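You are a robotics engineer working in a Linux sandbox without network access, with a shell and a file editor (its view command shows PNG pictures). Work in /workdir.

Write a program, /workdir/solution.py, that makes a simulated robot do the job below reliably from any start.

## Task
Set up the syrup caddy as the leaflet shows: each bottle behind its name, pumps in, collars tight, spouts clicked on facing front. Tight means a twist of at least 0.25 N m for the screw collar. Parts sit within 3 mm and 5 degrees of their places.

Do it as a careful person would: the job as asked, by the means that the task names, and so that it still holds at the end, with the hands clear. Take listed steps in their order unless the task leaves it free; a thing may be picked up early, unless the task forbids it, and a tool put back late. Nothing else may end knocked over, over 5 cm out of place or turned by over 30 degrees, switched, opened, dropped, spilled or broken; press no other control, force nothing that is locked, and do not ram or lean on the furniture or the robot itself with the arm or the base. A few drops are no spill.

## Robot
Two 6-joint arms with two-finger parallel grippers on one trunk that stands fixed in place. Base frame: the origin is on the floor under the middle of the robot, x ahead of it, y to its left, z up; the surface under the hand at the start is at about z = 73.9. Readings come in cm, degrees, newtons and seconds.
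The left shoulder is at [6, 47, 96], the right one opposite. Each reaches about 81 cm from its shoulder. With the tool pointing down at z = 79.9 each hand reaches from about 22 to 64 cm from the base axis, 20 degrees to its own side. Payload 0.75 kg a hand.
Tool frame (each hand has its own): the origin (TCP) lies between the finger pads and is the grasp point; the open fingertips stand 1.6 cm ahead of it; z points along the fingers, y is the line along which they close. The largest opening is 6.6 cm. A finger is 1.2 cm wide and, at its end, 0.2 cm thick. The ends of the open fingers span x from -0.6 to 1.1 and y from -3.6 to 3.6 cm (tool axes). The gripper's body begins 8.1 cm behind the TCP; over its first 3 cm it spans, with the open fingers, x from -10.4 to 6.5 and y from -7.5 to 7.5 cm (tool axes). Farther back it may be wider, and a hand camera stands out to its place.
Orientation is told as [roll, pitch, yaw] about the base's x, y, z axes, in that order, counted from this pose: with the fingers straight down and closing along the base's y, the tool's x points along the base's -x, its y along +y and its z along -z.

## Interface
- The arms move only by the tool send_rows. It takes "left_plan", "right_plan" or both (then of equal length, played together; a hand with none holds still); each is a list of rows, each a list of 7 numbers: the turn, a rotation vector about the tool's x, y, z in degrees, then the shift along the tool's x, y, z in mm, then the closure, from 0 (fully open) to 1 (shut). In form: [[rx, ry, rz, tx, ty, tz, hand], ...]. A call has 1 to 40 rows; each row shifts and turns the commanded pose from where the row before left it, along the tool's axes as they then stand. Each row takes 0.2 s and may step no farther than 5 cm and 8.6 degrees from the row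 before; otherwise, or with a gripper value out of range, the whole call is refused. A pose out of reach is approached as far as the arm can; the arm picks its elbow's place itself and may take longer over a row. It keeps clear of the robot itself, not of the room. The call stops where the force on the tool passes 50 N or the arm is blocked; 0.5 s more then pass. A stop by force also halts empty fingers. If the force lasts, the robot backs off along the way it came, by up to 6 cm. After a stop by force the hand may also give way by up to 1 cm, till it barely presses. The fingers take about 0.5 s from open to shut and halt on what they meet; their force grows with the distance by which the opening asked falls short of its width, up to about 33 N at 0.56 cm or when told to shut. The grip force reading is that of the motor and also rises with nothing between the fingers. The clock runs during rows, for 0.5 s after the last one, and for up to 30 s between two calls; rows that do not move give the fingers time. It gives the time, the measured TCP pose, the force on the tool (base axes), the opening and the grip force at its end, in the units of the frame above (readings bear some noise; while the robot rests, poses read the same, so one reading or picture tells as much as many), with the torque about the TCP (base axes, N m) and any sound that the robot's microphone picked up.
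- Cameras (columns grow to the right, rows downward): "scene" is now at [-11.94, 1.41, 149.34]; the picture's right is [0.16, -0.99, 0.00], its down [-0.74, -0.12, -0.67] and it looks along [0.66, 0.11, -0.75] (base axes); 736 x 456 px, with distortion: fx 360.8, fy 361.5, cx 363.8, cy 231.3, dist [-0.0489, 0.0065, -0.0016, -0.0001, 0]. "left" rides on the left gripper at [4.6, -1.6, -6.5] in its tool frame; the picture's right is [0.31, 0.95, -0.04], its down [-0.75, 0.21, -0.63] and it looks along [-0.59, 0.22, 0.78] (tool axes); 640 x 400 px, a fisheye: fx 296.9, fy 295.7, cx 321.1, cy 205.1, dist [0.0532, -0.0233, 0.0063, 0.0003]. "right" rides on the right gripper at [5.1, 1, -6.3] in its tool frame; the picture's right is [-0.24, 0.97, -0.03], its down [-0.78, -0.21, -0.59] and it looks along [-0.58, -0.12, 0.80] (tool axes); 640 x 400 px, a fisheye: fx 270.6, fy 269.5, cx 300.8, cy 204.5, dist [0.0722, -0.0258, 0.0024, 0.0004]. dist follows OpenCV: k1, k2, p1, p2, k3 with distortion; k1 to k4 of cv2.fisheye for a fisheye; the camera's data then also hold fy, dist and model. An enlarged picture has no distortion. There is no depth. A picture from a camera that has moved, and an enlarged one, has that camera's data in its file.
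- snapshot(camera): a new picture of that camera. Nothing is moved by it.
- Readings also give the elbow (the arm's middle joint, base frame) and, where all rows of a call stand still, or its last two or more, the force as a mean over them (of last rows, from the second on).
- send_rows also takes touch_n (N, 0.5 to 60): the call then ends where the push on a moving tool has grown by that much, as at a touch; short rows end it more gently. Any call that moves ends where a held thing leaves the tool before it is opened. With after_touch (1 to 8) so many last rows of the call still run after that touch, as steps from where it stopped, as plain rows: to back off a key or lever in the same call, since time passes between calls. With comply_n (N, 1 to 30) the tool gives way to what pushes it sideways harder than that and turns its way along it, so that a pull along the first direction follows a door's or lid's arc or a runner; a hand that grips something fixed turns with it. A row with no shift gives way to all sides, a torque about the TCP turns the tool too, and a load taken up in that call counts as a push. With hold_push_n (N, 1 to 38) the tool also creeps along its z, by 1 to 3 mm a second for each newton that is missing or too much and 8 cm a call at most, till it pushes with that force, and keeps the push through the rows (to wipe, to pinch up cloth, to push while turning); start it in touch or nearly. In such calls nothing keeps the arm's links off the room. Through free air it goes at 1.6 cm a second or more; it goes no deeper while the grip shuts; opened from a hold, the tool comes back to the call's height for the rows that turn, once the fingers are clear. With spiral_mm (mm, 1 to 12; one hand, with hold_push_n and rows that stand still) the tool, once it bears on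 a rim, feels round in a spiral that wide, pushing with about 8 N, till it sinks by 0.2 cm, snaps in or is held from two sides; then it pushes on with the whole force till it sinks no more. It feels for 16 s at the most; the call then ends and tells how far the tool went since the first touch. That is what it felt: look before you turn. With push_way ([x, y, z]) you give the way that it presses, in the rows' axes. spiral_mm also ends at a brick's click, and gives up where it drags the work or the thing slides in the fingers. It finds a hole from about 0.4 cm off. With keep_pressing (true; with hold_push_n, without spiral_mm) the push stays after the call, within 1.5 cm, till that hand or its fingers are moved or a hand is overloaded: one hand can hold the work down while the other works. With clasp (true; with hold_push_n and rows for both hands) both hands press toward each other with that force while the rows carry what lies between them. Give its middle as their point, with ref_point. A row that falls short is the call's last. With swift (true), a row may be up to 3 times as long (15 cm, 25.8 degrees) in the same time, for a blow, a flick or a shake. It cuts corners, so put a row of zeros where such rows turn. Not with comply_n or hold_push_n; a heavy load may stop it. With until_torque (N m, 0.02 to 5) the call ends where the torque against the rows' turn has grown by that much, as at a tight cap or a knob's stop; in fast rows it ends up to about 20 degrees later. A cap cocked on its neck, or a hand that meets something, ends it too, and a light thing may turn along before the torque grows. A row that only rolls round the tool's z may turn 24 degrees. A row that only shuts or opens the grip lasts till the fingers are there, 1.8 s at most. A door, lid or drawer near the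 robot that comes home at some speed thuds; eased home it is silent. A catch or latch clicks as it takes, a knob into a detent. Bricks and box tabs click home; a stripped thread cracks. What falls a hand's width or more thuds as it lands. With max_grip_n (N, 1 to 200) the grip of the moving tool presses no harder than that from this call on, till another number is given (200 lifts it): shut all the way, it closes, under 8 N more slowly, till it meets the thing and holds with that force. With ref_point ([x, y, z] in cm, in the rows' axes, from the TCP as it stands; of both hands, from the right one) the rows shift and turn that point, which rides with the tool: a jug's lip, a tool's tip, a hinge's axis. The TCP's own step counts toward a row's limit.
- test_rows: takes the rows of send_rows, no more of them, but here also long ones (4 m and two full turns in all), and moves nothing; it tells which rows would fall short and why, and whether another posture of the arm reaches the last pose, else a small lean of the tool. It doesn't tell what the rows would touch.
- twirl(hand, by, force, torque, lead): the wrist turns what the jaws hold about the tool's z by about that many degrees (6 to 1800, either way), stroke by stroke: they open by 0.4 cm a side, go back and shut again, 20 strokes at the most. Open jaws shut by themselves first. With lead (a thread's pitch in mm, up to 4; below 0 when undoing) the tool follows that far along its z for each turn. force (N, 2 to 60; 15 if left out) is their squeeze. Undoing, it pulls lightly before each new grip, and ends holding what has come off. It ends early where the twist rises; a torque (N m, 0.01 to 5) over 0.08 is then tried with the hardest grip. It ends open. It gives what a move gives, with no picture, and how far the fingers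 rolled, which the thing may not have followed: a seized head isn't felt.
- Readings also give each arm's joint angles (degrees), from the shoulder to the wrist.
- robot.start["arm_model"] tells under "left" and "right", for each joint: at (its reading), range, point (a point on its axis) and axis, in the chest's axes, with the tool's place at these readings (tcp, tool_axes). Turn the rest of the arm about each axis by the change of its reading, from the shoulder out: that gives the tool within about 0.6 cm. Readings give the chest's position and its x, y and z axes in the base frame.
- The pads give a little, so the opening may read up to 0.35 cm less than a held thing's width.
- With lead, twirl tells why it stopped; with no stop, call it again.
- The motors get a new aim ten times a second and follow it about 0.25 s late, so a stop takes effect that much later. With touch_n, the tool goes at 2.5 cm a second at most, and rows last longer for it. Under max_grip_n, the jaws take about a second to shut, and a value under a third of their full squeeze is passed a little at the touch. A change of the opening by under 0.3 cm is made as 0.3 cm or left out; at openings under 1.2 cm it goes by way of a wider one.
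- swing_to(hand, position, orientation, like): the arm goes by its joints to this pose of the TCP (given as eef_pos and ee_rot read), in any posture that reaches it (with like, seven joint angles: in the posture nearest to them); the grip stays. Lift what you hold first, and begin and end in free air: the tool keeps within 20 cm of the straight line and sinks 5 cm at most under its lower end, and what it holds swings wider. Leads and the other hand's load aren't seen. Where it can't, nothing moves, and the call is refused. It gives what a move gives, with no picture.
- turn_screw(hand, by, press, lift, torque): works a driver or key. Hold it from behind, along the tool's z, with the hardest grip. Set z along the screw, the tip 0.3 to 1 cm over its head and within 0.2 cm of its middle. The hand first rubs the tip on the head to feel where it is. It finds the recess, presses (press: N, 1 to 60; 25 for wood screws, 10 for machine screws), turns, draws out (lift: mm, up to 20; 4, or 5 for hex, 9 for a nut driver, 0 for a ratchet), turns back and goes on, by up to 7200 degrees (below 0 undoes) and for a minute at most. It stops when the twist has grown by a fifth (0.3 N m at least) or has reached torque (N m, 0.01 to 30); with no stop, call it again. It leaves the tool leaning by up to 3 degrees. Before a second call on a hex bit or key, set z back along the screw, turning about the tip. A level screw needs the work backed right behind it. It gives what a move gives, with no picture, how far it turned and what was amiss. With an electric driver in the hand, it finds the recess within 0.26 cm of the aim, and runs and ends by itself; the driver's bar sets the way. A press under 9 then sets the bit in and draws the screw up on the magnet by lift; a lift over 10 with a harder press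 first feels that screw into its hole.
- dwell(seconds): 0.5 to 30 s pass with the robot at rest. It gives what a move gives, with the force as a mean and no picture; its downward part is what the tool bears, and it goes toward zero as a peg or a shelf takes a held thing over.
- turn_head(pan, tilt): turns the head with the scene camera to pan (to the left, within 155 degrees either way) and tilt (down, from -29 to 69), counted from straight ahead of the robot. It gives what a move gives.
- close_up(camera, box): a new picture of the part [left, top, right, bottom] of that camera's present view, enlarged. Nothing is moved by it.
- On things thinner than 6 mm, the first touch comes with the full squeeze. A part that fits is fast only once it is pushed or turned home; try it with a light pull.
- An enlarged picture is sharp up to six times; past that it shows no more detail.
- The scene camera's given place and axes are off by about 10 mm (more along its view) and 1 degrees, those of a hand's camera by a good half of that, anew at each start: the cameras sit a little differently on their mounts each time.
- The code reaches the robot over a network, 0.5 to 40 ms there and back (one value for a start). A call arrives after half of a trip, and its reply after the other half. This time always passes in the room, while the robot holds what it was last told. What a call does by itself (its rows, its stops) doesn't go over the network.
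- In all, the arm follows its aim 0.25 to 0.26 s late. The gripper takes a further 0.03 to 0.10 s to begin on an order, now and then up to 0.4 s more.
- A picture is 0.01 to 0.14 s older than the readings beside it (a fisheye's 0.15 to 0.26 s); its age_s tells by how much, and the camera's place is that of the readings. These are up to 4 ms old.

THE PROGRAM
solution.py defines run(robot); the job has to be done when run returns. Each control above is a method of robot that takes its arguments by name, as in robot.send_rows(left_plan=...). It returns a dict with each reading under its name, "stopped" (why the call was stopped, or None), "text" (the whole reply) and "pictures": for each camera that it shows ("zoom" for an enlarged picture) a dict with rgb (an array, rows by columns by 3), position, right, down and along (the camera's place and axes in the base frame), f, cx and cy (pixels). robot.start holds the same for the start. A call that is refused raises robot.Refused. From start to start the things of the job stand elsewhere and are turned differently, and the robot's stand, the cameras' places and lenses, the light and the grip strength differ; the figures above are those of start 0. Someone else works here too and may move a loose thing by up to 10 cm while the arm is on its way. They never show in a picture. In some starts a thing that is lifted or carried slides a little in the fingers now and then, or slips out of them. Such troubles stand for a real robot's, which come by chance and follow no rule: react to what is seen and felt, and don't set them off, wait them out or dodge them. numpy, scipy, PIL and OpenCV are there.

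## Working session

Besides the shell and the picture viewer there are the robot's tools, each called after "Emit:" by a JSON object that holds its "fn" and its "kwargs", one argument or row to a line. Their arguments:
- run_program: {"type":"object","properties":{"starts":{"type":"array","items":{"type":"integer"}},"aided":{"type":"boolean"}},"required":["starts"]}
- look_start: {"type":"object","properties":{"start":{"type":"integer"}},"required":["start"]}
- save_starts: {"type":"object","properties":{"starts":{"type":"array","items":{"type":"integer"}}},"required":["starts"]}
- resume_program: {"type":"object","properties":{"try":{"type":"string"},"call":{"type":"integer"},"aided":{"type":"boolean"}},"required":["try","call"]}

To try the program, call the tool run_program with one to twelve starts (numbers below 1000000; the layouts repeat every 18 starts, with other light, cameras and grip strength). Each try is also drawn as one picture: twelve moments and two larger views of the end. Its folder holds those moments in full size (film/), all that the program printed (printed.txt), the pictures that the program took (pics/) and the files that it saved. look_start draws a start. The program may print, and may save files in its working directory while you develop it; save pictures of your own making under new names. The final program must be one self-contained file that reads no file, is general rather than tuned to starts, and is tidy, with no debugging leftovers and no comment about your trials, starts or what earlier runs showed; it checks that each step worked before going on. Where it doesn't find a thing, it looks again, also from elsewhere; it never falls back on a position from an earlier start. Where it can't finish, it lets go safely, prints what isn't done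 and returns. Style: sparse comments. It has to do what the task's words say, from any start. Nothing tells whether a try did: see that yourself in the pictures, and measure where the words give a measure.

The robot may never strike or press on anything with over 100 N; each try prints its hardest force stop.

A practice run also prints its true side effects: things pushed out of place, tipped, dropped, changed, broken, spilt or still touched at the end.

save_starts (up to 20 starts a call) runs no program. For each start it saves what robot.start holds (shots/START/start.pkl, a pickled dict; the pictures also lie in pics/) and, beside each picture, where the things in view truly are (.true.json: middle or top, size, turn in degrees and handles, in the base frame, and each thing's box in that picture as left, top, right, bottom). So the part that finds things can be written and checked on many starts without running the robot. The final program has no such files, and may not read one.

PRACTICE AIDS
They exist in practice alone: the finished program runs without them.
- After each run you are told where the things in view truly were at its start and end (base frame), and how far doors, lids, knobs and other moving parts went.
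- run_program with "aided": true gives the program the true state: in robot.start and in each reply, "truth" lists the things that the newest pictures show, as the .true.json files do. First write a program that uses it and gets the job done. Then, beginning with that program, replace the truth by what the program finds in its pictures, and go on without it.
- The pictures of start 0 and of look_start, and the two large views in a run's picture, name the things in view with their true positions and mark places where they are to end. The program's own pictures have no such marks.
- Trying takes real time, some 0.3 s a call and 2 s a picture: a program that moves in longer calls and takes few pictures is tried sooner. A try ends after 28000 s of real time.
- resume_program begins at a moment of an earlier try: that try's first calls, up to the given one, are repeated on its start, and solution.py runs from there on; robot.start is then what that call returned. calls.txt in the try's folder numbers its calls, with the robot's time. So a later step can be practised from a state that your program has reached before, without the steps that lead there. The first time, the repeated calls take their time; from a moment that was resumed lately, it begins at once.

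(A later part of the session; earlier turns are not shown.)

```bash
cd /workdir && ls && wc -l src/* && cat mk.sh && cat src/90_main.py && cat dev/main5.py
```

```text
dev
ed.py
ex.sh
lay.py
mk.sh
mont.py
old
pics
runs
shots
solution.py
src
start0
stat.py
sum.sh
t.py
t2.py
t3.py
t4.py
   86 src/10_geom.py
  159 src/20_view.py
  175 src/30_fit.py
  163 src/35_shapes.py
  282 src/40_arm.py
  165 src/50_eyes.py
  174 src/60_world.py
  223 src/70_plan.py
  601 src/80_job.py
    9 src/90_main.py
 2037 total
#!/bin/bash
cd /workdir; for f in src/[1-8]*.py dev/hooks.py "$@"; do cat $f; echo; echo; done > solution.py; python -c "exec(compile(open('solution.py').read(),'solution.py','exec'))"
def run(robot):
    job = Job(robot)
    try:
        job.work()
    except Trouble as trouble:
        print(f"Cannot go on: {trouble}")
    finally:
        job.clear_hands()
    print("Not done: " + ", ".join(job.undone()) if job.undone() else "The caddy is set up.")
_fit_on=Job.fit_on
def fit_on(self,shape,count):
    if self.placed(shape)<count: checkpoint(self,f'{shape.name}{count}')
    _fit_on(self,shape,count)
Job.fit_on=fit_on
def main(robot):
    job = Job(robot)
    try: job.work()
    except Trouble as t: log('GAVE UP',t)
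    finally:
        job.clear_hands(); checkpoint(job,'end'); log('UNDONE',job.undone())
        if PX.truth: verdict(job)
```

```bash
cd /workdir && cat src/70_plan.py
```

```text
MOST_BURDEN = 10.6
FINGERTIP = np.array([0.37, 0, 1.6])
NO_PLAN = (-np.inf, None, None, None)


def slant_of(T):
    return 180 - lean_of(T)


@functools.lru_cache(maxsize=None)
def holds(shape, size):
    """The tool's poses, in a part's frame, in which the fingers meet nothing but the place to be gripped."""
    proud = shape.points[np.hypot(*shape.points[:, :2].T) > shape.width / 2 + 0.25] * size
    slants = [0, 180] + [s * a for s in (1, -1) for a in (12, 25, 35, 45, 52, 60, 72, 90, 128, 140, 155)]
    found = []
    for slant, yaw in itertools.product(slants, range(0, 360, 10 if shape is SPOUT else 15)):
        R = tool(yaw, slant)
        hold = pose(shape.core * size - R @ shape.pad, R)
        fingers = finger_poses(hold, shape.width * size) + finger_poses(hold, shape.opening)
        if all((FINGER.solids[0].distance(apply(inv(F), proud)) > 0.1).all() for F in fingers):
            found.append(hold)
    return found


class Planner:
    """Chooses grips and ways that the arms can reach and that leave room round the hand."""

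    def __init__(self, world):
        self.world, self.eyes, self.failed = world, world.eyes, []

    def room(self, T, gap, but):
        points, wanted = hand_points(gap)
        return (self.world.distances(apply(T, points), but) / wanted).min()

    def hover(self, arm, T):
        """A pose above T from which the hand passes over everything."""
        tops = [self.world.bulk(t)[:, 2].max() for t in self.world.things]
        T = up(T, max(max(tops + [self.eyes.table + 16]) + 4.5 - T[2, 3], 0))
        inward = -about_z(arm.heading(T[:3, 3]))[:, 0]
        return next((H for H in (shifted(T, inward * d) for d in range(0, 16, 2)) if arm.ease(H) > 6), T)

    def comfort(self, arm, T, gap, rise, but):
        """1 where the hand has all the room and reach it needs round about T, 0 or less where it has none."""
        near, _, lifted = poses = self.round_about(T, rise)
        room = 1.0
        for P in (T, back(T, 2.5), near, up(near, 4), up(T, 2), lifted):
            room = min(room, self.room(P, gap, but))
            if room <= 0:
                return room
        ease = arm.ease(*poses) / 12
        return min(room, ease) if ease > 0 and arm.ease(self.hover(arm, near), near) > 2 else 0

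    def round_about(self, T, rise):
        return T @ pose([-1, 0, -5.5]), T, up(T, rise)

    def strain(self, arm, T):
        twist = wrap(yaw_of(T[:3, :3] @ DOWN_TOOL) - arm.heading(T[:3, 3]))
        return (twist / 300) ** 2 + 0.3 * abs(T[2, 1]) + 0.2 * max(T[2, 0], 0)

    def grudge(self, T):
        """The cost of a grip that is much like those that have failed."""
        return 0.25 * sum(norm((T - F)[:3, 3]) < 2 and norm(turn_of(T[:3, :3] @ F[:3, :3].T)) < 25 * DEG for F in self.failed)

    def lift(self, part):
        """How far a part is raised before it is carried."""
        long = part.shape is PUMP or (part.shape is BOTTLE and lean_of(part.T) > 20)
        return 11.3 * self.eyes.size if long else 3.0

    def choose(self, arms, part, ends, but=()):
        """The best (worth, arm, hold, end pose) to take a part with; ends(hold) lists end poses with their costs."""
        shape, options, lift = part.shape, [], self.lift(part)
        for rank, arm in enumerate(arms):
            for i, hold in enumerate(holds(shape, round(self.eyes.size, 2))):
                if slant_of(part.T @ hold) < 50:
                    cost = self.strain(arm, part.T @ hold) + 0.3 * rank + self.grudge(part.T @ hold)
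                    options += [(cost + extra + self.strain(arm, end @ hold), arm, i, hold, end) for end, extra in ends(hold)]
        best, taking = NO_PLAN, {}
        for cost, arm, i, hold, end in sorted(options, key=lambda option: option[0]):
            if 1 - cost <= best[0]:
                break
            if (arm, i) not in taking:
                taking[arm, i] = self.comfort(arm, part.T @ hold, shape.opening, lift, [part])
                if taking[arm, i] > 0.6:
                    taking[arm, i] -= np.clip(arm.burden(part.T @ hold, shape.weight) - MOST_BURDEN, 0, 1.5) / 5
            if taking[arm, i] < 0.25 or taking[arm, i] - cost < best[0] + 0.02:
                continue
            comfort = min(taking[arm, i], self.comfort(arm, end @ hold, shape.opening, shape.rise + 2.2, [part, *but]))
            if comfort < 0.25 or comfort - cost < best[0] + 0.02 or arm.burden(end @ hold, shape.weight) > MOST_BURDEN:
                continue
            if not arm.allowed(*self.round_about(part.T @ hold, lift)):
                taking[arm, i] = 0
            elif arm.allowed(*self.round_about(end @ hold, shape.rise)):
                best = comfort - cost, arm, hold, end
        return best

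    def spots(self, part):
        """Free places on the table, from its right to its left."""
        world, found = self.world, []
        depth = world.free_table([t for t in world.things if t is part or norm((t.at - world.caddy.at)[:2]) < 10])
        taken = np.vstack([world.bulk(t)[:, :2] for t in world.things if t is not part])
        wanted = 11 if part.shape is PUMP else 6.5 if lean_of(part.T) < 20 else 8
        for x, y, span in ((37, -29, 8), (43, -4, 4), (41, 3, 4), (37, 20, 8)):
            cells = lattice([x - span, y - span], [x + span, y + span], 1)
            room = np.minimum(np.minimum(depth(cells) + 2, np.linalg.norm(cells[:, None] - taken, axis=2).min(1)), wanted)
            best = (room - 0.1 * np.linalg.norm(cells - [x, y], axis=1)).argmax()
            if room[best] > 0.75 * wanted:
                found.append(cells[best])
        return found

    def rests(self, part, worker, rest, spots):
        """Ends for choose that leave a part on the table, near enough to the given rest to settle into it."""
        shape, size = part.shape, self.eyes.size

        def ends(hold):
            if slant_of(rest[0] @ hold[:3, :3]) > 54:
                return []
            found = []
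            for R, spot in itertools.product(rest, spots):
                along = R @ hold[:3, 2]
                short = max(np.arccos(np.clip(-along[2], -1, 1)) - 39 * DEG, 0)
                R = turn(unit(np.cross(UP, along)) * short) @ R
                bulk = shape.points @ R.T * size
                end = pose([*spot - bulk[:, :2].mean(0), self.eyes.table - bulk[:, 2].min()], R)
                away = spot - worker.chain.shoulder[:2]
                far = max(norm(away) - 60, 0) / 10 + max(42 - norm(away), 0) / 40
                found.append((end, short + far + 0.3 * (1 + unit(away) @ R[:2, 2])))
            return found

        return ends

    def regrip(self, arms, part, worker):
        """How to lay a part down so that it is nearer to upright, or better to reach for the worker."""
        shape, spots, yaws = part.shape, self.spots(part), range(0, 360, 30)
        sides = {BOTTLE: [], PUMP: [resting(84, 0, yaws)], COLLAR: [resting(0, roll, yaws) for roll in (-90, 90)],
                 SPOUT: [resting(12, roll, yaws) for roll in (-90, 90)]}[shape]
        stages = [[] if shape is PUMP else [resting(0, 0, yaws)], sides, [[about_z(yaw) @ part.T[:3, :3] for yaw in yaws]]]
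        for stage in stages:
            plans = [self.choose(arms, part, self.rests(part, worker, rest, spots)) for rest in stage]
            if any(plan[1] for plan in plans):
                return max(plans, key=lambda plan: plan[0])
        return NO_PLAN

    def rake(self, arms, part):
        """For a part that is hemmed in: an arm, the pose of its shut fingers on the part, and the shift into the open."""
        world, bulk = self.world, self.world.bulk(part)
        top = np.r_[world.core(part)[:2], bulk[:, 2].max()]
        over = top + hoops((3, 3), (6, 6), (6, 9))

        def openness(shift):
            way = np.vstack([bulk + t * shift + 0.5 * UP for t in np.linspace(0.2, 1, 8)])
            return (np.minimum(world.distances(over + shift, [part]), 3).mean() + 3 * min(world.distances(way, [part]).min(), 0.2)
                    - 0.03 * norm(shift) - 0.03 * abs(top[0] + shift[0] - 42))

        shifts = sorted((about_z(yaw)[:, 0] * d for yaw in range(0, 360, 20) for d in (4, 7)), key=openness, reverse=True)
        axes = [tool(yaw, tilt) @ about_z(roll) for yaw in range(0, 360, 15) for tilt in (10, 25, 35, 41, 47) for roll in range(0, 360, 45)]
        for shift in shifts[:6]:
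            poses = [pose(top + 0.5 * unit(shift) - R @ FINGERTIP, R) for R in axes]
            rooms = [min(self.room(T, 0, [part]), self.room(shifted(T, shift), 0, [part]), 1) for T in poses]
            for room, T in sorted(zip(rooms, poses), key=lambda pair: slant_of(pair[1]) / 200 + self.strain(arms[0], pair[1]) / 3 - pair[0]):
                for arm in arms if room > 0.2 else []:
                    way = self.hover(arm, back(T, 7)), back(T, 7), T, shifted(T, shift), back(shifted(T, shift), 4)
                    if arm.ease(*way) > 5 and arm.allowed(*way):
                        return arm, T, shift
        raise Trouble(f"no hand can get at the {part.shape.name} where it lies")

    def route(self, arm, part, end):
        """The tool's poses on a short, low and clear way to end, with the part in the hand."""
        start, last = arm.T, arm.solve(end)
        if last is None:
            raise Trouble(f"the {arm.hand} arm cannot reach the place of the {part.shape.name}")
        bulk = apply(inv(start) @ part.T, part.shape.points * self.eyes.size)
        asides = [np.zeros(3)] + [about_z(yaw)[:, 0] * 9 for yaw in range(90, 271, 30)]
        ways = []
        for rise, aside, side in itertools.product((0, 4, 8, 12, 17), asides, (1, -1, 0)):
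            raised = start[:3, 3] + UP * rise
            over = np.r_[end[:2, 3], max(raised[2], end[2, 3])]
            corners = np.array([start[:3, 3], raised, raised + aside, over + 9 * side * self.world.caddy.T[:3, 0], over, end[:3, 3]])
            reach = np.linalg.norm((corners - arm.chain.shoulder)[:, :2], axis=1)
            stretch = max(reach.max() - max(reach[0], reach[-1], 57), 0)
            ways.append((np.linalg.norm(np.diff(corners, axis=0), axis=1).sum() + rise + 6 * stretch, corners))
        best = np.inf, None
        for cost, corners in sorted(ways, key=lambda way: way[0]):
            if cost >= best[0]:
                break
            points = np.vstack([corners[:1]] + [np.linspace(a, b, int(norm(b - a) / 2.5) + 2)[1:]
                                                for a, b in zip(corners, corners[1:]) if norm(b - a) > 0.01])
            gone = np.cumsum(np.linalg.norm(np.diff(points, axis=0) * [1, 1, 0.2], axis=1))
            poses = []
            for point, share in zip(points[1:], gone / gone[-1]):
                T = pose(point, arm.chain.forward(arm.q + arm.bend(arm.q) + share * (last - arm.q))[:3, :3])
                wanted = min(0.4 + 0.35 * min(norm(point - points[0]), norm(point - points[-1])), 2.2)
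                room = min(self.world.distances(apply(T, bulk), [part]).min() / wanted, self.room(T, part.shape.width, [part]))
                cost += 60 * max(1 - room, 0) ** 2
                poses.append(T)
                if cost >= best[0]:
                    break
            if cost < best[0] and arm.ease(*poses) > 1:
                best = cost, poses[:-1] + [end]
        if best[1] is None:
            raise Trouble(f"there is no way to carry the {part.shape.name}")
        return best[1]

    def drag(self):
        """The caddy's poses on its way over bare table to where both hands reach it well."""
        caddy = self.world.caddy
        depth = self.world.free_table([caddy])
        foot, now = CADDY.points * self.eyes.size, np.r_[caddy.at[:2], yaw_of(caddy.T)]

        def stance(state):
            return pose([*state[:2], self.eyes.table], about_z(state[2]))

        def cost(way):
            states = np.vstack([np.linspace(now, way[0], 10), np.linspace(*way, 6)])
            rubs = sum(max(2 - depth(apply(stance(state), foot)).min(), 0) ** 2 for state in states)
            return rubs + 0.2 * (norm((way[0] - now)[:2]) + norm((way[1] - way[0])[:2])) + norm(way[1][:2] - WORK_PLACE)

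        pull = np.clip(now[0] - 39, 1, 14)
        ways = [(now + [-pull, pull * np.tan(veer * DEG), -share * now[2]], np.r_[WORK_PLACE + shift, 0])
                for veer in range(-45, 46, 5) for share in (0, 0.5, 1) for shift in ([0, 0], [0, -4], [-3, 0], [0, 3])]
        corners = np.array([now, *min(ways, key=cost)])
        marks = np.r_[0, np.cumsum(np.linalg.norm(np.diff(corners, axis=0) * [1, 1, 0.2], axis=1))]
        stops = np.r_[np.arange(0.6, 4, 0.6), 4.6, np.arange(6, marks[-1] + 5, 2.5)]
        return [stance(state) for state in np.transpose([np.interp(stops, marks, values) for values in corners.T])]
```

```bash
cd /workdir && cat src/80_job.py
```

```text
WORK_PLACE = np.array([31.0, -8.0])
ORDER = [BOTTLE, PUMP, COLLAR, SPOUT]
TWIST = 0.42
RUN_UP = 1.8
BOTTLE_PLAY = 5


class Job:
    def __init__(self, robot):
        self.robot = robot
        self.left, self.right = self.arms = Arm(robot, "left"), Arm(robot, "right")
        self.eyes = Eyes(robot, self.arms)
        self.world = World(self.eyes)
        self.planner = Planner(self.world)
        self.stacks = [[], [], []]
        self.tight, self.clicked, self.facing = set(), set(), set()
        self.syrups = self.held = None

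    # Moving about

    def rise(self, arm):
        high = self.planner.hover(arm, arm.T)
        if high[2, 3] > arm.T[2, 3] + 0.5:
            arm.move(high)

    def go_over(self, arm, T):
        self.rise(arm)
        arm.travel(self.planner.hover(arm, T))

    def come_to(self, arm, T):
        self.go_over(arm, T)
        arm.move(T)

    def park(self, arm):
        if not arm.parked:
            self.rise(arm)
            arm.closure = 0.0
            arm.travel(pose([27, 53 * arm.side, 105], tool(0)))
            arm.parked = True

    def let_go(self, arm, gap):
        arm.load, self.held = 0.0, None
        arm.follow([arm.q])
        arm.jaws(gap)
        arm.move(back(arm.T, 4.5), speed=2)

    def persist(self, action, *args, tries=8):
        """Tries a step again, with the hands cleared, till it has worked."""
        for left in reversed(range(tries)):
            try:
                return action(*args)
            except (Trouble, self.robot.Refused) as trouble:
                print(f"{action.__name__}: {trouble}")
                self.clear_hands()
                if not left:
                    raise Trouble(trouble)

    def clear_hands(self):
        """Puts back what is held and takes both hands away."""
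        for arm in self.arms:
            try:
                if self.held and self.held.arm is arm and arm.gap > 0.6:
                    arm.move(up(arm.T, self.held.part.shape.rise), speed=1.5)
                    self.set_down(self.held.origin)
            except Trouble:
                self.feel_down(arm)
            for _ in range(3):
                try:
                    if arm.closure == 1:
                        self.let_go(arm, min(arm.gap + 1.6, 6.6))
                    self.park(arm)
                except Trouble:
                    arm.swing(arm.q - np.array([0, 8, 0, 0, 0, 0]) * DEG)

    def feel_down(self, arm):
        if arm.gap > 0.6:
            row = [0, 0, 0, *map(float, -10 * arm.T[2, :3]), 1]
            arm.read(self.robot.send_rows(**{arm.hand + "_plan": [row] * 30}, touch_n=10))
            arm.swing(arm.q)

    # The caddy

    def find(self, shape, near):
        found = self.world.hunt(shape, 1, near)
        if not found:
            raise Trouble(f"the {shape.name} is not to be seen")
        return found[0]

    def open_eyes(self):
        for arm in self.arms:
            self.park(arm)
        self.eyes.face(-3, 50)
        for arm in self.arms:
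            views = [(self.eyes.lenses[arm], self.robot.start[arm.hand + "_finger_gap"])]
            arm.jaws(4.6)
            views.append((self.eyes.hand(arm).view, arm.gap))
            arm.closure = 0.0
            self.eyes.find_fingers(arm, views)

    def new_stance(self):
        """Finds the caddy in the scene and adds that sighting to the calibration."""
        eyes, world = self.eyes, self.world
        for _ in range(2):
            world.caddy = caddy = world.caddy or self.find(CADDY, 0)
            shot = eyes.scene(caddy.at + 2 * UP, 19)
            fit = eyes.measure([caddy], [shot], [3, 3, 3, 0.03, 0.03, 0.1], {0: 5, 1: 9, 5: 0.2}, blur=4)
            if fit.score > 0.6 and fit.seen > 0.9:
                eyes.stances.append(fit.T)
                eyes.note(shot, fit)
                caddy.T = eyes.calibrate()
                return
            world.things.remove(caddy)
            world.caddy = None
        raise Trouble("the caddy is not to be seen")

    def sight_caddy(self, arm, views):
        """Calibrates an arm by looking at the caddy from several postures."""
        eyes, caddy, before = self.eyes, self.world.caddy, list(self.eyes.sightings)
        for yaw, tilt, along in views:
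            R = tool(arm.heading(caddy.at) - arm.side * yaw, tilt)
            T = pose(apply(caddy.T, [0, along * arm.side, 3]) - R @ [2.2, 0, 14], R)
            T = next((H for H in (back(T, d) for d in (0, 3, 6)) if self.planner.room(H, 6.6, []) > 1.5), back(T, 9))
            if arm.ease(T) > 3:
                if arm.parked:
                    arm.travel(self.planner.hover(arm, T))
                arm.travel(T)
                shot = eyes.hand(arm)
                fit = eyes.measure([caddy], [shot], [2, 2, 1, 0.05, 0.05, 0.07], {0: 4, 1: 4, 2: 1.8, 5: 0.12})
                if fit.score > 0.5:
                    eyes.note(shot, fit, arm)
                    caddy.T = eyes.calibrate()
        self.park(arm)
        if len(eyes.sightings) < len(before) + len(views) // 2 or self.caddy_shift()[1] > 0.5:
            eyes.sightings = before
            self.new_stance()
            raise Trouble(f"the {arm.hand} camera did not see the caddy stand still")

    def caddy_shift(self):
        """The move that takes the caddy and its load to where they are seen, and how far it takes a corner."""
        caddy, things = self.world.caddy, self.world.things
        shot = self.eyes.scene(caddy.at + 6 * UP, 24)
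        for far, yaws in ((1.5, [0]), (11, range(-60, 61, 12))):
            fit = self.eyes.measure([caddy] + [s[0] for s in self.stacks if s], [shot], [3, 3, 0, 0, 0, 0.2], {0: far, 1: far, 5: 0.1},
                                    things, guesses=[caddy.T @ pose(R=about_z(yaw)) for yaw in yaws], blur=4)
            if fit.score > 0.5:
                corners = apply(caddy.T, CADDY.points)
                return fit.move, np.linalg.norm(apply(fit.move, corners) - corners, axis=1).max()
        return np.eye(4), np.inf

    def follow_caddy(self):
        move, length = self.caddy_shift()
        if length > 0.3:
            for thing in [self.world.caddy] + sum(self.stacks, []):
                thing.T = move @ thing.T

    def caddy_in_reach(self):
        T = self.world.caddy.T
        far = norm((self.seat(BOTTLE, 2)[:3, 3] - self.right.chain.shoulder)[:2])
        return far < 55.5 and abs(yaw_of(T)) < 20 and T[0, 3] > 25 and T[1, 3] > -16

    def fetch_caddy(self):
        """Draws the caddy, by the walls between two pockets, to where the hands can work from straight above."""
        eyes, arm = self.eyes, self.right

        def hold(tilt):
            rim = np.array([-2.5, -POCKET_PITCH / 2, POCKET_RIM]) * eyes.size
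            return pose(rim, tool(0, tilt)) @ pose([-1.5, 0, 1.4])

        self.new_stance()
        self.take_stock(STAND, PUMP, BOTTLE)
        if self.caddy_in_reach():
            return
        self.sight_caddy(arm, [(10, 30, 3), (-25, 35, 0), (-40, 40, 0)])
        caddy, way = self.world.caddy, self.planner.drag()
        tilt = next((t for t in range(12, 45, 4) if arm.ease(caddy.T @ hold(t), up(caddy.T @ hold(t), 6)) > 8), 45)
        arm.closure = 0.25
        self.come_to(arm, up(caddy.T @ hold(tilt), 6))
        fit = eyes.measure([caddy], [eyes.hand(arm)], [1, 1, 0.3, 0.01, 0.01, 0.05], {0: 1.5, 1: 1.5})
        if fit.score < 0.45:
            raise Trouble("the caddy is not where it was seen")
        if any(norm(miss) > 0.7 for miss in arm.glide(up(fit.T @ hold(tilt), z) for z in (3, 1.5, 0))):
            raise Trouble("something is in the way of the fingers at the caddy")
        arm.jaws(0)
        if not 1.8 < arm.gap / eyes.size < 3.4:
            raise Trouble("the fingers missed the caddy")
        tilts = np.interp(np.linspace(0, 1, len(way)), [0.5, 0.87], [tilt, 0])
        for t, miss in zip(tilts, arm.glide([T @ hold(t) for T, t in zip(way, tilts)], most=5)):
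            now = arm.T @ inv(hold(t))
            caddy.T = pose([*now[:2, 3], eyes.table], about_z(yaw_of(now)))
            if norm(miss) > 2.5:
                break
        self.let_go(arm, 5.0)
        self.park(arm)
        self.new_stance()
        if not self.caddy_in_reach():
            raise Trouble("the caddy has not come within reach")

    def calibrate_arms(self):
        self.persist(self.sight_caddy, self.left, [(10, 30, 3), (50, 30, 0), (-40, 35, 2), (0, 38, -5), (85, 20, 6), (30, 5, 8)])
        self.persist(self.sight_caddy, self.right, [(-10, 30, 0), (-55, 0, -3), (-90, 25, 2), (-130, 0, 2), (40, 25, 0), (20, 0, 0)])
        self.world.things, self.world.stand = [self.world.caddy], None

    # Loose parts

    def loose(self, shape):
        return [t for t in self.world.things if t.shape is shape and not any(t in stack for stack in self.stacks)]

    def missing(self, shape):
        return (1 if shape is STAND else 3) - sum(t.shape is shape for t in self.world.things)

    def take_stock(self, *shapes):
        """Looks whether the loose things of these shapes are still there, and looks for those that are not."""
        world = self.world
        world.refresh([t for shape in shapes for t in self.loose(shape)])
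        for shape in shapes:
            if shape is STAND and self.missing(STAND):
                world.stand = None
                world.stand = self.find(STAND, -30)
            elif self.missing(shape):
                world.hunt(shape, self.missing(shape), 20 if shape is BOTTLE else -20)

    def search_by_hand(self, shape):
        """Looks with the hands' cameras at the places that are hidden from the head."""
        eyes, caddy = self.eyes, self.world.caddy
        places = [(self.right, apply(caddy.T, [x, y, 0])) for x, y in ((11, -7), (11, 7), (22, -22), (-9, -20), (-9, 0))]
        for arm, place in places + [(self.left, apply(caddy.T, [x, 27, 0])) for x in (22, -5)]:
            poses = [self.planner.hover(arm, pose(place - R @ [-9, 0, 20], R))
                     for R in (tool(arm.heading(place) + yaw, tilt) for tilt in (-20, 0, 15) for yaw in (0, 40))]
            T = next((T for T in poses if arm.ease(T) > 5), None)
            if T is not None and not self.loose(shape):
                self.park(self.left if arm is self.right else self.right)
                arm.travel(T)
                self.world.scan(shape, 1, [shape.upright] + shape.fallen, eyes.hand(arm, place, 16),
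                                functools.partial(eyes.hand, arm, half=12))
        self.clear_hands()

    def read_names(self):
        """Pairs each name plate with the bottle of its colour: green, red and dark brown."""
        def ranked(colours):
            green = max(range(3), key=lambda i: colours[i][1] / (colours[i][0] + 10))
            return [green] + sorted(set(range(3)) - {green}, key=lambda i: colours[i][0] - colours[i][1])

        self.take_stock(STAND, *ORDER)
        if self.missing(BOTTLE):
            raise Trouble("not all bottles are to be seen")
        syrups = [self.world.syrup_colour(bottle) for bottle in self.loose(BOTTLE)]
        self.syrups = {k: syrups[i] for k, i in zip(ranked(self.world.name_colours()), ranked(syrups))}

    def pocket_for(self, part):
        """The pocket that waits for this part."""
        waiting = [k for k in (2, 1, 0) if len(self.stacks[k]) == ORDER.index(part.shape)]
        if part.shape is not BOTTLE:
            return waiting[0]
        colour = self.world.syrup_colour(part)
        return min(waiting, key=lambda k: np.std(np.log((colour + 15) / (self.syrups[k] + 15))))

    def seat(self, shape, k):
        """Where a part belongs, with its x toward the caddy's front."""
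        caddy, size = self.world.caddy, self.eyes.size
        T = caddy.T @ pose(np.array([0, (k - 1) * POCKET_PITCH, POCKET_FLOOR + shape.seat]) * size, about_z(180))
        under = self.stacks[k][:ORDER.index(shape)]
        if under:
            T[:2, 3] = self.world.core(under[-1])[:2]
        return T

    # Taking and placing

    def see_near(self, arm, part):
        eyes, world, shape = self.eyes, self.world, part.shape
        shot = eyes.hand(arm, world.core(part), 4 + 0.4 * np.abs(shape.points).max())
        lean = 0.01 if lean_of(part.T) < 8 else 0.04
        fit = eyes.locate(part, shot, [0.5, 0.5, 0.2, lean, lean, 0.05], {0: 1, 1: 1, 2: 0.6}, world.things, blur=4)
        if fit.score < shape.sure - 0.08:
            world.things.remove(part)
            raise Trouble(f"the {shape.name} is not where it was seen")
        part.T = fit.T

    def take(self, arm, part, hold):
        eyes, shape = self.eyes, part.shape
        near = part.T @ hold @ pose([-1, 0, -5])
        self.planner.failed.append(part.T @ hold)
        arm.closure = 0.0 if self.planner.room(near, 6.6, [part]) > 1 else 1 - shape.opening / 6.6
        self.come_to(arm, near)
        self.see_near(arm, part)
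        goal = part.T @ hold
        arm.closure = 1 - shape.opening / 6.6
        arm.move(back(goal, 3), speed=1.5)
        for miss in arm.glide([back(goal, 2), back(goal, 1), goal]):
            if norm(miss) > 0.7:
                arm.move(back(goal, 4))
                raise Trouble(f"something is in the way of the fingers at the {shape.name}")
        arm.settle(goal, 0.14, tries=3)
        arm.jaws(0)
        if abs(arm.gap - shape.width * eyes.size) > 0.3:
            raise Trouble(f"the fingers missed the {shape.name}")
        self.held, arm.load = Held(arm, part), shape.weight
        arm.move(up(arm.T, self.planner.lift(part)), speed=1.2)
        self.see_held()
        self.planner.failed.pop()

    def see_held(self, below=0.0):
        """Measures how the part lies in the fingers; the picture also shows what is that far below it."""
        arm, part, eyes = self.held.arm, self.held.part, self.eyes
        part.T = arm.T @ self.held.grip
        height = np.ptp(part.shape.points @ part.T[2, :3])
        shot = eyes.hand(arm, self.world.core(part) - UP * (1 + below / 2), 4 + 0.37 * height + 0.4 * below)
        pivot = arm.T @ pose(part.shape.pad)
        spread = np.array([0.3, 0.1, 0.3, 0.03, 0.08, 0.05])
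        fit = eyes.locate(part, shot, spread, {0: 0.5, 2: 0.6, 4: 0.1}, self.world.things, pivot)
        if fit.score < 0.55:
            swung = [pivot @ pose(R=turn([0, a * DEG, 0])) @ inv(pivot) @ part.T for a in range(-96, 97, 12)]
            wide = eyes.measure([part], [shot], 2 * spread, {0: 1, 2: 1, 4: 0.1}, self.world.things, pivot, swung, blur=4)
            fit = wide if wide.worth > fit.worth + 0.05 else fit
        if fit.score < 0.25 or arm.gap < 0.6:
            raise Trouble(f"the {part.shape.name} is not in the fingers as it should be")
        part.T, self.held.grip = fit.T, inv(arm.T) @ fit.T
        return shot

    def carry(self, end, rise):
        arm, part = self.held.arm, self.held.part
        part.T = arm.T @ self.held.grip
        arm.move(*self.planner.route(arm, part, up(self.held.tool_for(end), rise)), speed=2.2 if arm.load else 3.2)

    def lower(self, end, rise, past=0.2):
        """Lowers the held part, which is free down to rise; tells whether it came all the way."""
        arm, goal = self.held.arm, self.held.tool_for(end)
        heights = np.r_[rise + RUN_UP * np.array([0.67, 0.33]), np.linspace(rise, -past, min(int(rise / 0.9), 5) + 2)]
        for height, miss in zip(heights, arm.glide(up(goal, height) for height in heights)):
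            if height < rise and miss[2] + min(height, 0) > 0.5:
                return False
        return True

    def set_down(self, end):
        arm, part = self.held.arm, self.held.part
        rise = self.planner.lift(Thing(part.shape, end)) - 1 if lean_of(end) < 20 else 2.0
        self.carry(end, rise + RUN_UP)
        self.see_held()
        arm.move(up(self.held.tool_for(end), rise + RUN_UP), speed=1.5)
        self.lower(end, rise, 0.1)
        part.T = arm.T @ self.held.grip
        self.let_go(arm, part.shape.opening)
        self.world.things.remove(part)

    def put_on(self, k, seat):
        """Lines the held part up with what is seen of its seat and lowers it there."""
        arm, part, eyes = self.held.arm, self.held.part, self.eyes
        shape, stack = part.shape, self.stacks[k]
        rise, lowest = shape.rise * eyes.size, UP * shape.points[:, 2].min() * eyes.size
        under = stack[-2:][::-1] or [self.world.caddy]
        self.carry(seat, rise + RUN_UP)
        for aside in (0, 0, 0.15, -0.15):
            shot = self.see_held(4.0)
            fit = eyes.measure(under, [shot], [0.25, 0.25, 0.05, 0, 0, 0.02], {0: 0.7, 1: 0.7}, self.world.things)
            if fit.seen < 0.12:
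                fit.move = np.eye(4)
            elif fit.score < 0.27:
                raise Trouble(f"the seat of the {shape.name} is not where it was seen")
            end = shifted(fit.move @ seat, aside * unit(arm.T[:3, 0] * [1, 1, 0]))
            above = up(self.held.tool_for(end), rise + RUN_UP)
            arm.move(above, speed=1)
            arm.settle(above, 0.15, apply(self.held.grip, lowest), tries=2)
            arm.heard = ""
            if self.lower(end, rise) and (shape is not SPOUT or self.click(k)):
                break
            arm.move(above, speed=1)
        else:
            raise Trouble(f"the {shape.name} does not go on")
        for thing in stack:
            thing.T = fit.move @ thing.T
        part.T = end
        self.let_go(arm, shape.opening + 0.5)
        self.seated(part, k, eyes.hand(arm, self.world.core(part), 6))

    def seated(self, part, k, shot):
        """Adds the part to the pocket's stack if the picture shows it on its seat."""
        seat = self.seat(part.shape, k)
        guesses = [seat @ pose(R=R) for R in (SPOUT.upright if part.shape is SPOUT else [np.eye(3)])]
        others = [t for t in self.world.things if t is not part]
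        fit = self.eyes.measure([Thing(part.shape, seat)], [shot], [0.15, 0.15, 0.3, 0.005, 0.005, 0.1],
                                {0: 0.3, 1: 0.3, 2: 1.5, 5: 0.1}, others, guesses=guesses, blur=4)
        if fit.score > 0.38 and fit.seen > 0.25 and norm(fit.T[:3, 3] - seat[:3, 3]) < 0.7:
            part.T = seat if part.shape is PUMP else fit.T
            self.stacks[k].append(part)
            self.world.things = others + [part]

    def placed(self, shape):
        return sum(len(stack) > ORDER.index(shape) for stack in self.stacks)

    def add_part(self, shape, count):
        """Brings the number of parts of this shape in the caddy up to count."""
        arms = self.arms if shape is BOTTLE else self.arms[::-1]
        for _ in range(5):
            self.survey(shape)
            if self.placed(shape) < count:
                self.handle(arms, sorted(self.loose(shape), key=lambda t: (lean_of(t.T) > 30, t.at[0])))
            if self.placed(shape) >= count:
                return
        raise Trouble(f"no {shape.name} has come onto its seat")

    def survey(self, shape):
        """With the hands out of the way, finds the caddy and the parts that are still to go on."""
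        self.clear_hands()
        self.follow_caddy()
        self.take_stock(*([BOTTLE] if shape is BOTTLE else [STAND] + ORDER[ORDER.index(shape):]))
        for k, stack in enumerate(self.stacks):
            if self.missing(shape) and len(stack) == ORDER.index(shape):
                seat = self.seat(shape, k)
                self.seated(Thing(shape, seat), k, self.eyes.scene(apply(seat, shape.core), 16))
        if self.missing(shape) and not self.loose(shape):
            self.search_by_hand(shape)
            if not self.loose(shape):
                raise Trouble(f"no {shape.name} is to be seen")

    def handle(self, arms, parts):
        """Puts one of the parts on, or lays it better if it cannot go there as it lies."""
        for part in parts:
            k = self.pocket_for(part)
            able = [self.right] if part.shape is SPOUT else arms
            _, arm, hold, end = self.planner.choose(able, part, self.ends(part.shape, k), self.stacks[k])
            if arm:
                self.take(arm, part, hold)
                return self.put_on(k, end)
            _, arm, hold, end = self.planner.regrip(arms, part, self.right)
            if arm:
                self.take(arm, part, hold)
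                return self.set_down(end)
        return self.rake_out(parts[0])

    def rake_out(self, part):
        arm, T, shift = self.planner.rake(self.arms[::-1], part)
        arm.closure = 0.0
        self.come_to(arm, back(T, 7))
        before = part.at.copy()
        self.see_near(arm, part)
        T = shifted(T, part.at - before)
        arm.jaws(0)
        arm.move(back(T, 2), speed=1.5)
        self.world.things.remove(part)
        way = [back(T, 1), T] + [shifted(T, t * shift - 0.25 * UP) for t in np.linspace(0, 1, 6)]
        if any(norm(miss) > 1 for miss in arm.glide(way, most=0.3)):
            arm.move(back(arm.T, 6))
            raise Trouble(f"something is in the way of the fingers at the {part.shape.name}")
        arm.move(back(arm.T, 4), speed=1.5)

    def ends(self, shape, k):
        seats = [self.seat(shape, k) @ pose(R=about_z(yaw)) for yaw in shape.turns]
        return lambda hold: [(seat.copy(), abs(slant_of(hold) - shape.slant) / 100) for seat in seats
                             if slant_of(hold) < shape.most_slant + 1 and hold[0, 0] >= shape.facing]

    # Fastening

    def grip_from_above(self, part, T):
        arm = self.right
        if norm(arm.T[:3, 3] - T[:3, 3]) > 8 or norm(turn_of(arm.T[:3, :3] @ T[:3, :3].T)) > 50 * DEG:
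            self.go_over(arm, T)
        arm.closure = 1 - (part.shape.opening + 0.4) / 6.6
        arm.move(up(T, 3.5), speed=1.5)
        if any(norm(miss) > 0.7 for miss in arm.glide([up(T, 2.3), up(T, 1.1), T])):
            raise Trouble(f"something is in the way of the fingers at the {part.shape.name}")
        arm.settle(T, 0.09, tries=3)

    def thread_left(self, k):
        """How far the collar stands above the end of its thread."""
        return self.stacks[k][2].at[2] - self.seat(COLLAR, k)[2, 3] + THREAD_TRAVEL * self.eyes.size

    def see_collar(self, collar):
        fit = self.eyes.measure([collar], [self.eyes.hand(self.right, collar.at, 6)], [0.15, 0.15, 0.5, 0.02, 0.02, 0],
                                {0: 0.4, 1: 0.4, 2: 1.2}, self.world.things, blur=4)
        if fit.score < 0.35:
            raise Trouble("the collar is not to be seen on its bottle")
        collar.T = fit.T

    def spin(self, collar, by):
        arm = self.right
        self.grip_from_above(collar, pose(collar.at + UP * 1.7, tool(arm.heading(collar.at))))
        arm.read(self.robot.twirl(hand=arm.hand, by=by, lead=4 if by > 0 else -4))
        collar.T = up(collar.T, -0.4 * by / 360)
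        arm.swing(arm.q)
        self.let_go(arm, 5.5)
        self.see_collar(collar)

    def wring(self, k):
        """Turns a collar in slow strokes, bearing down so that the caddy stays put; tells whether it took the full twist."""
        arm, collar, firm = self.right, self.stacks[k][2], False
        T = pose(collar.at + UP * (1.7 - self.thread_left(k) / 2), tool(arm.heading(collar.at) + 60))
        self.grip_from_above(collar, T)
        for _ in range(6):
            arm.jaws(0)
            if abs(arm.gap - COLLAR.width * self.eyes.size) > 0.35:
                raise Trouble("the fingers missed the collar")
            q = arm.q.copy()
            arm.press(q, 18, collar.at)
            if not arm.roll(120, until_torque=0.2):
                for i, newtons in enumerate(np.linspace(20, 32, 12)):
                    arm.press(np.r_[q[:5], arm.aim[5]], newtons, collar.at)
                    arm.roll(2 if i else 5, rest=4)
                    firm = -arm.moment @ arm.told[:3, 2] > TWIST - 0.007 * i
                    if firm:
                        break
            arm.swing(np.r_[q[:5], arm.q[5]])
            arm.jaws(5.0)
            if firm:
                break
            arm.move(T)
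            arm.settle(T, 0.09, tries=3)
        self.let_go(arm, 5.5)
        self.see_collar(collar)
        return firm

    def tighten(self, k):
        """Screws a collar down; one that binds before the end of its thread is eased back."""
        bottle, pump, collar = self.stacks[k]
        if self.right.parked:
            self.follow_caddy()
        for _ in range(3):
            if self.thread_left(k) > 0.6:
                self.spin(collar, 400)
            if self.wring(k):
                if self.thread_left(k) < 0.5:
                    bottle.T[:2, 3] = pump.T[:2, 3] = collar.at[:2]
                    self.tight.add(k)
                    return
                self.spin(collar, -150)
        raise Trouble("the collar is not yet tight")

    def click(self, k):
        arm = self.right
        q, point = arm.q.copy(), apply(arm.T, SPOUT.pad)
        for newtons in (12, 19, 26, 32, 38, 44):
            if "snap" not in arm.heard and arm.force[2] < 41:
                arm.press(q, newtons, point)
        if "snap" in arm.heard:
            self.clicked.add(k)
        return k in self.clicked

    def face_front(self, k):
        """Looks at a spout; one that is still loose is turned to the front and pressed home."""
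        arm, spout, eyes = self.right, self.stacks[k][3], self.eyes
        if arm.parked:
            self.follow_caddy()
        for allowed in (3, 5, 5):
            arm.closure = 0.0
            self.go_over(arm, pose(spout.at + UP * 6.5, tool(yaw_of(self.world.caddy.T) + 30)))
            guesses = [pose(spout.at, about_z(yaw_of(spout.T) + yaw)) for yaw in range(0, 360, 15)]
            fit = eyes.locate(spout, eyes.hand(arm, self.world.core(spout), 6), [0.2, 0.2, 0.15, 0, 0, 0.1],
                              {0: 0.5, 1: 0.5, 5: 0.15}, self.world.things, guesses=guesses, blur=4)
            if fit.score < 0.35:
                raise Trouble("the spout is not to be seen on its pump")
            spout.T = fit.T
            askew = wrap(yaw_of(self.seat(SPOUT, k)) - yaw_of(spout.T))
            if k in self.clicked:
                if abs(askew) < allowed:
                    return self.facing.add(k)
                askew = np.clip(askew, -BOTTLE_PLAY, BOTTLE_PLAY)
            grips = [spout.T @ pose(SPOUT.core * eyes.size - R @ SPOUT.pad, R) for R in map(tool, (180, 205, 155, 0))]
            turns = [pose(spout.at, about_z(a)) @ pose(-spout.at) for a in np.linspace(0, askew, 8)]
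            grip = max(grips, key=lambda T: min(arm.ease(*[move @ T for move in turns]), 15))
            self.grip_from_above(spout, grip)
            arm.heard = ""
            arm.jaws(0)
            arm.move(*[move @ grip for move in turns], speed=1)
            if k not in self.clicked:
                self.click(k)
            spout.T = turns[-1] @ spout.T
            self.let_go(arm, 5)
        raise Trouble("the spout does not click on facing front")

    # The whole job

    def work(self):
        self.persist(self.open_eyes, tries=2)
        self.persist(self.fetch_caddy, tries=4)
        self.calibrate_arms()
        self.persist(self.read_names, tries=3)
        self.assemble()

    def assemble(self):
        for shape, count in itertools.product(ORDER, (1, 2, 3)):
            self.fit_on(shape, count)
        for k in range(3):
            self.persist(self.face_front, k, tries=2)

    def fit_on(self, shape, count):
        if self.placed(shape) < count:
            self.persist(self.add_part, shape, count)
        for k, stack in enumerate(self.stacks):
            if len(stack) == 3 and k not in self.tight:
                self.persist(self.tighten, k, tries=3)

    def undone(self):
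        counts = {"bottles not in the caddy": self.placed(BOTTLE), "pumps not in": self.placed(PUMP),
                  "collars not tight": len(self.tight), "spouts not clicked on facing front": len(self.facing)}
        return [f"{3 - count} {what}" for what, count in counts.items() if count < 3]


class Held:
    def __init__(self, arm, part):
        self.arm, self.part, self.origin, self.grip = arm, part, part.T.copy(), inv(arm.T) @ part.T

    def tool_for(self, T):
        return T @ inv(self.grip)
```

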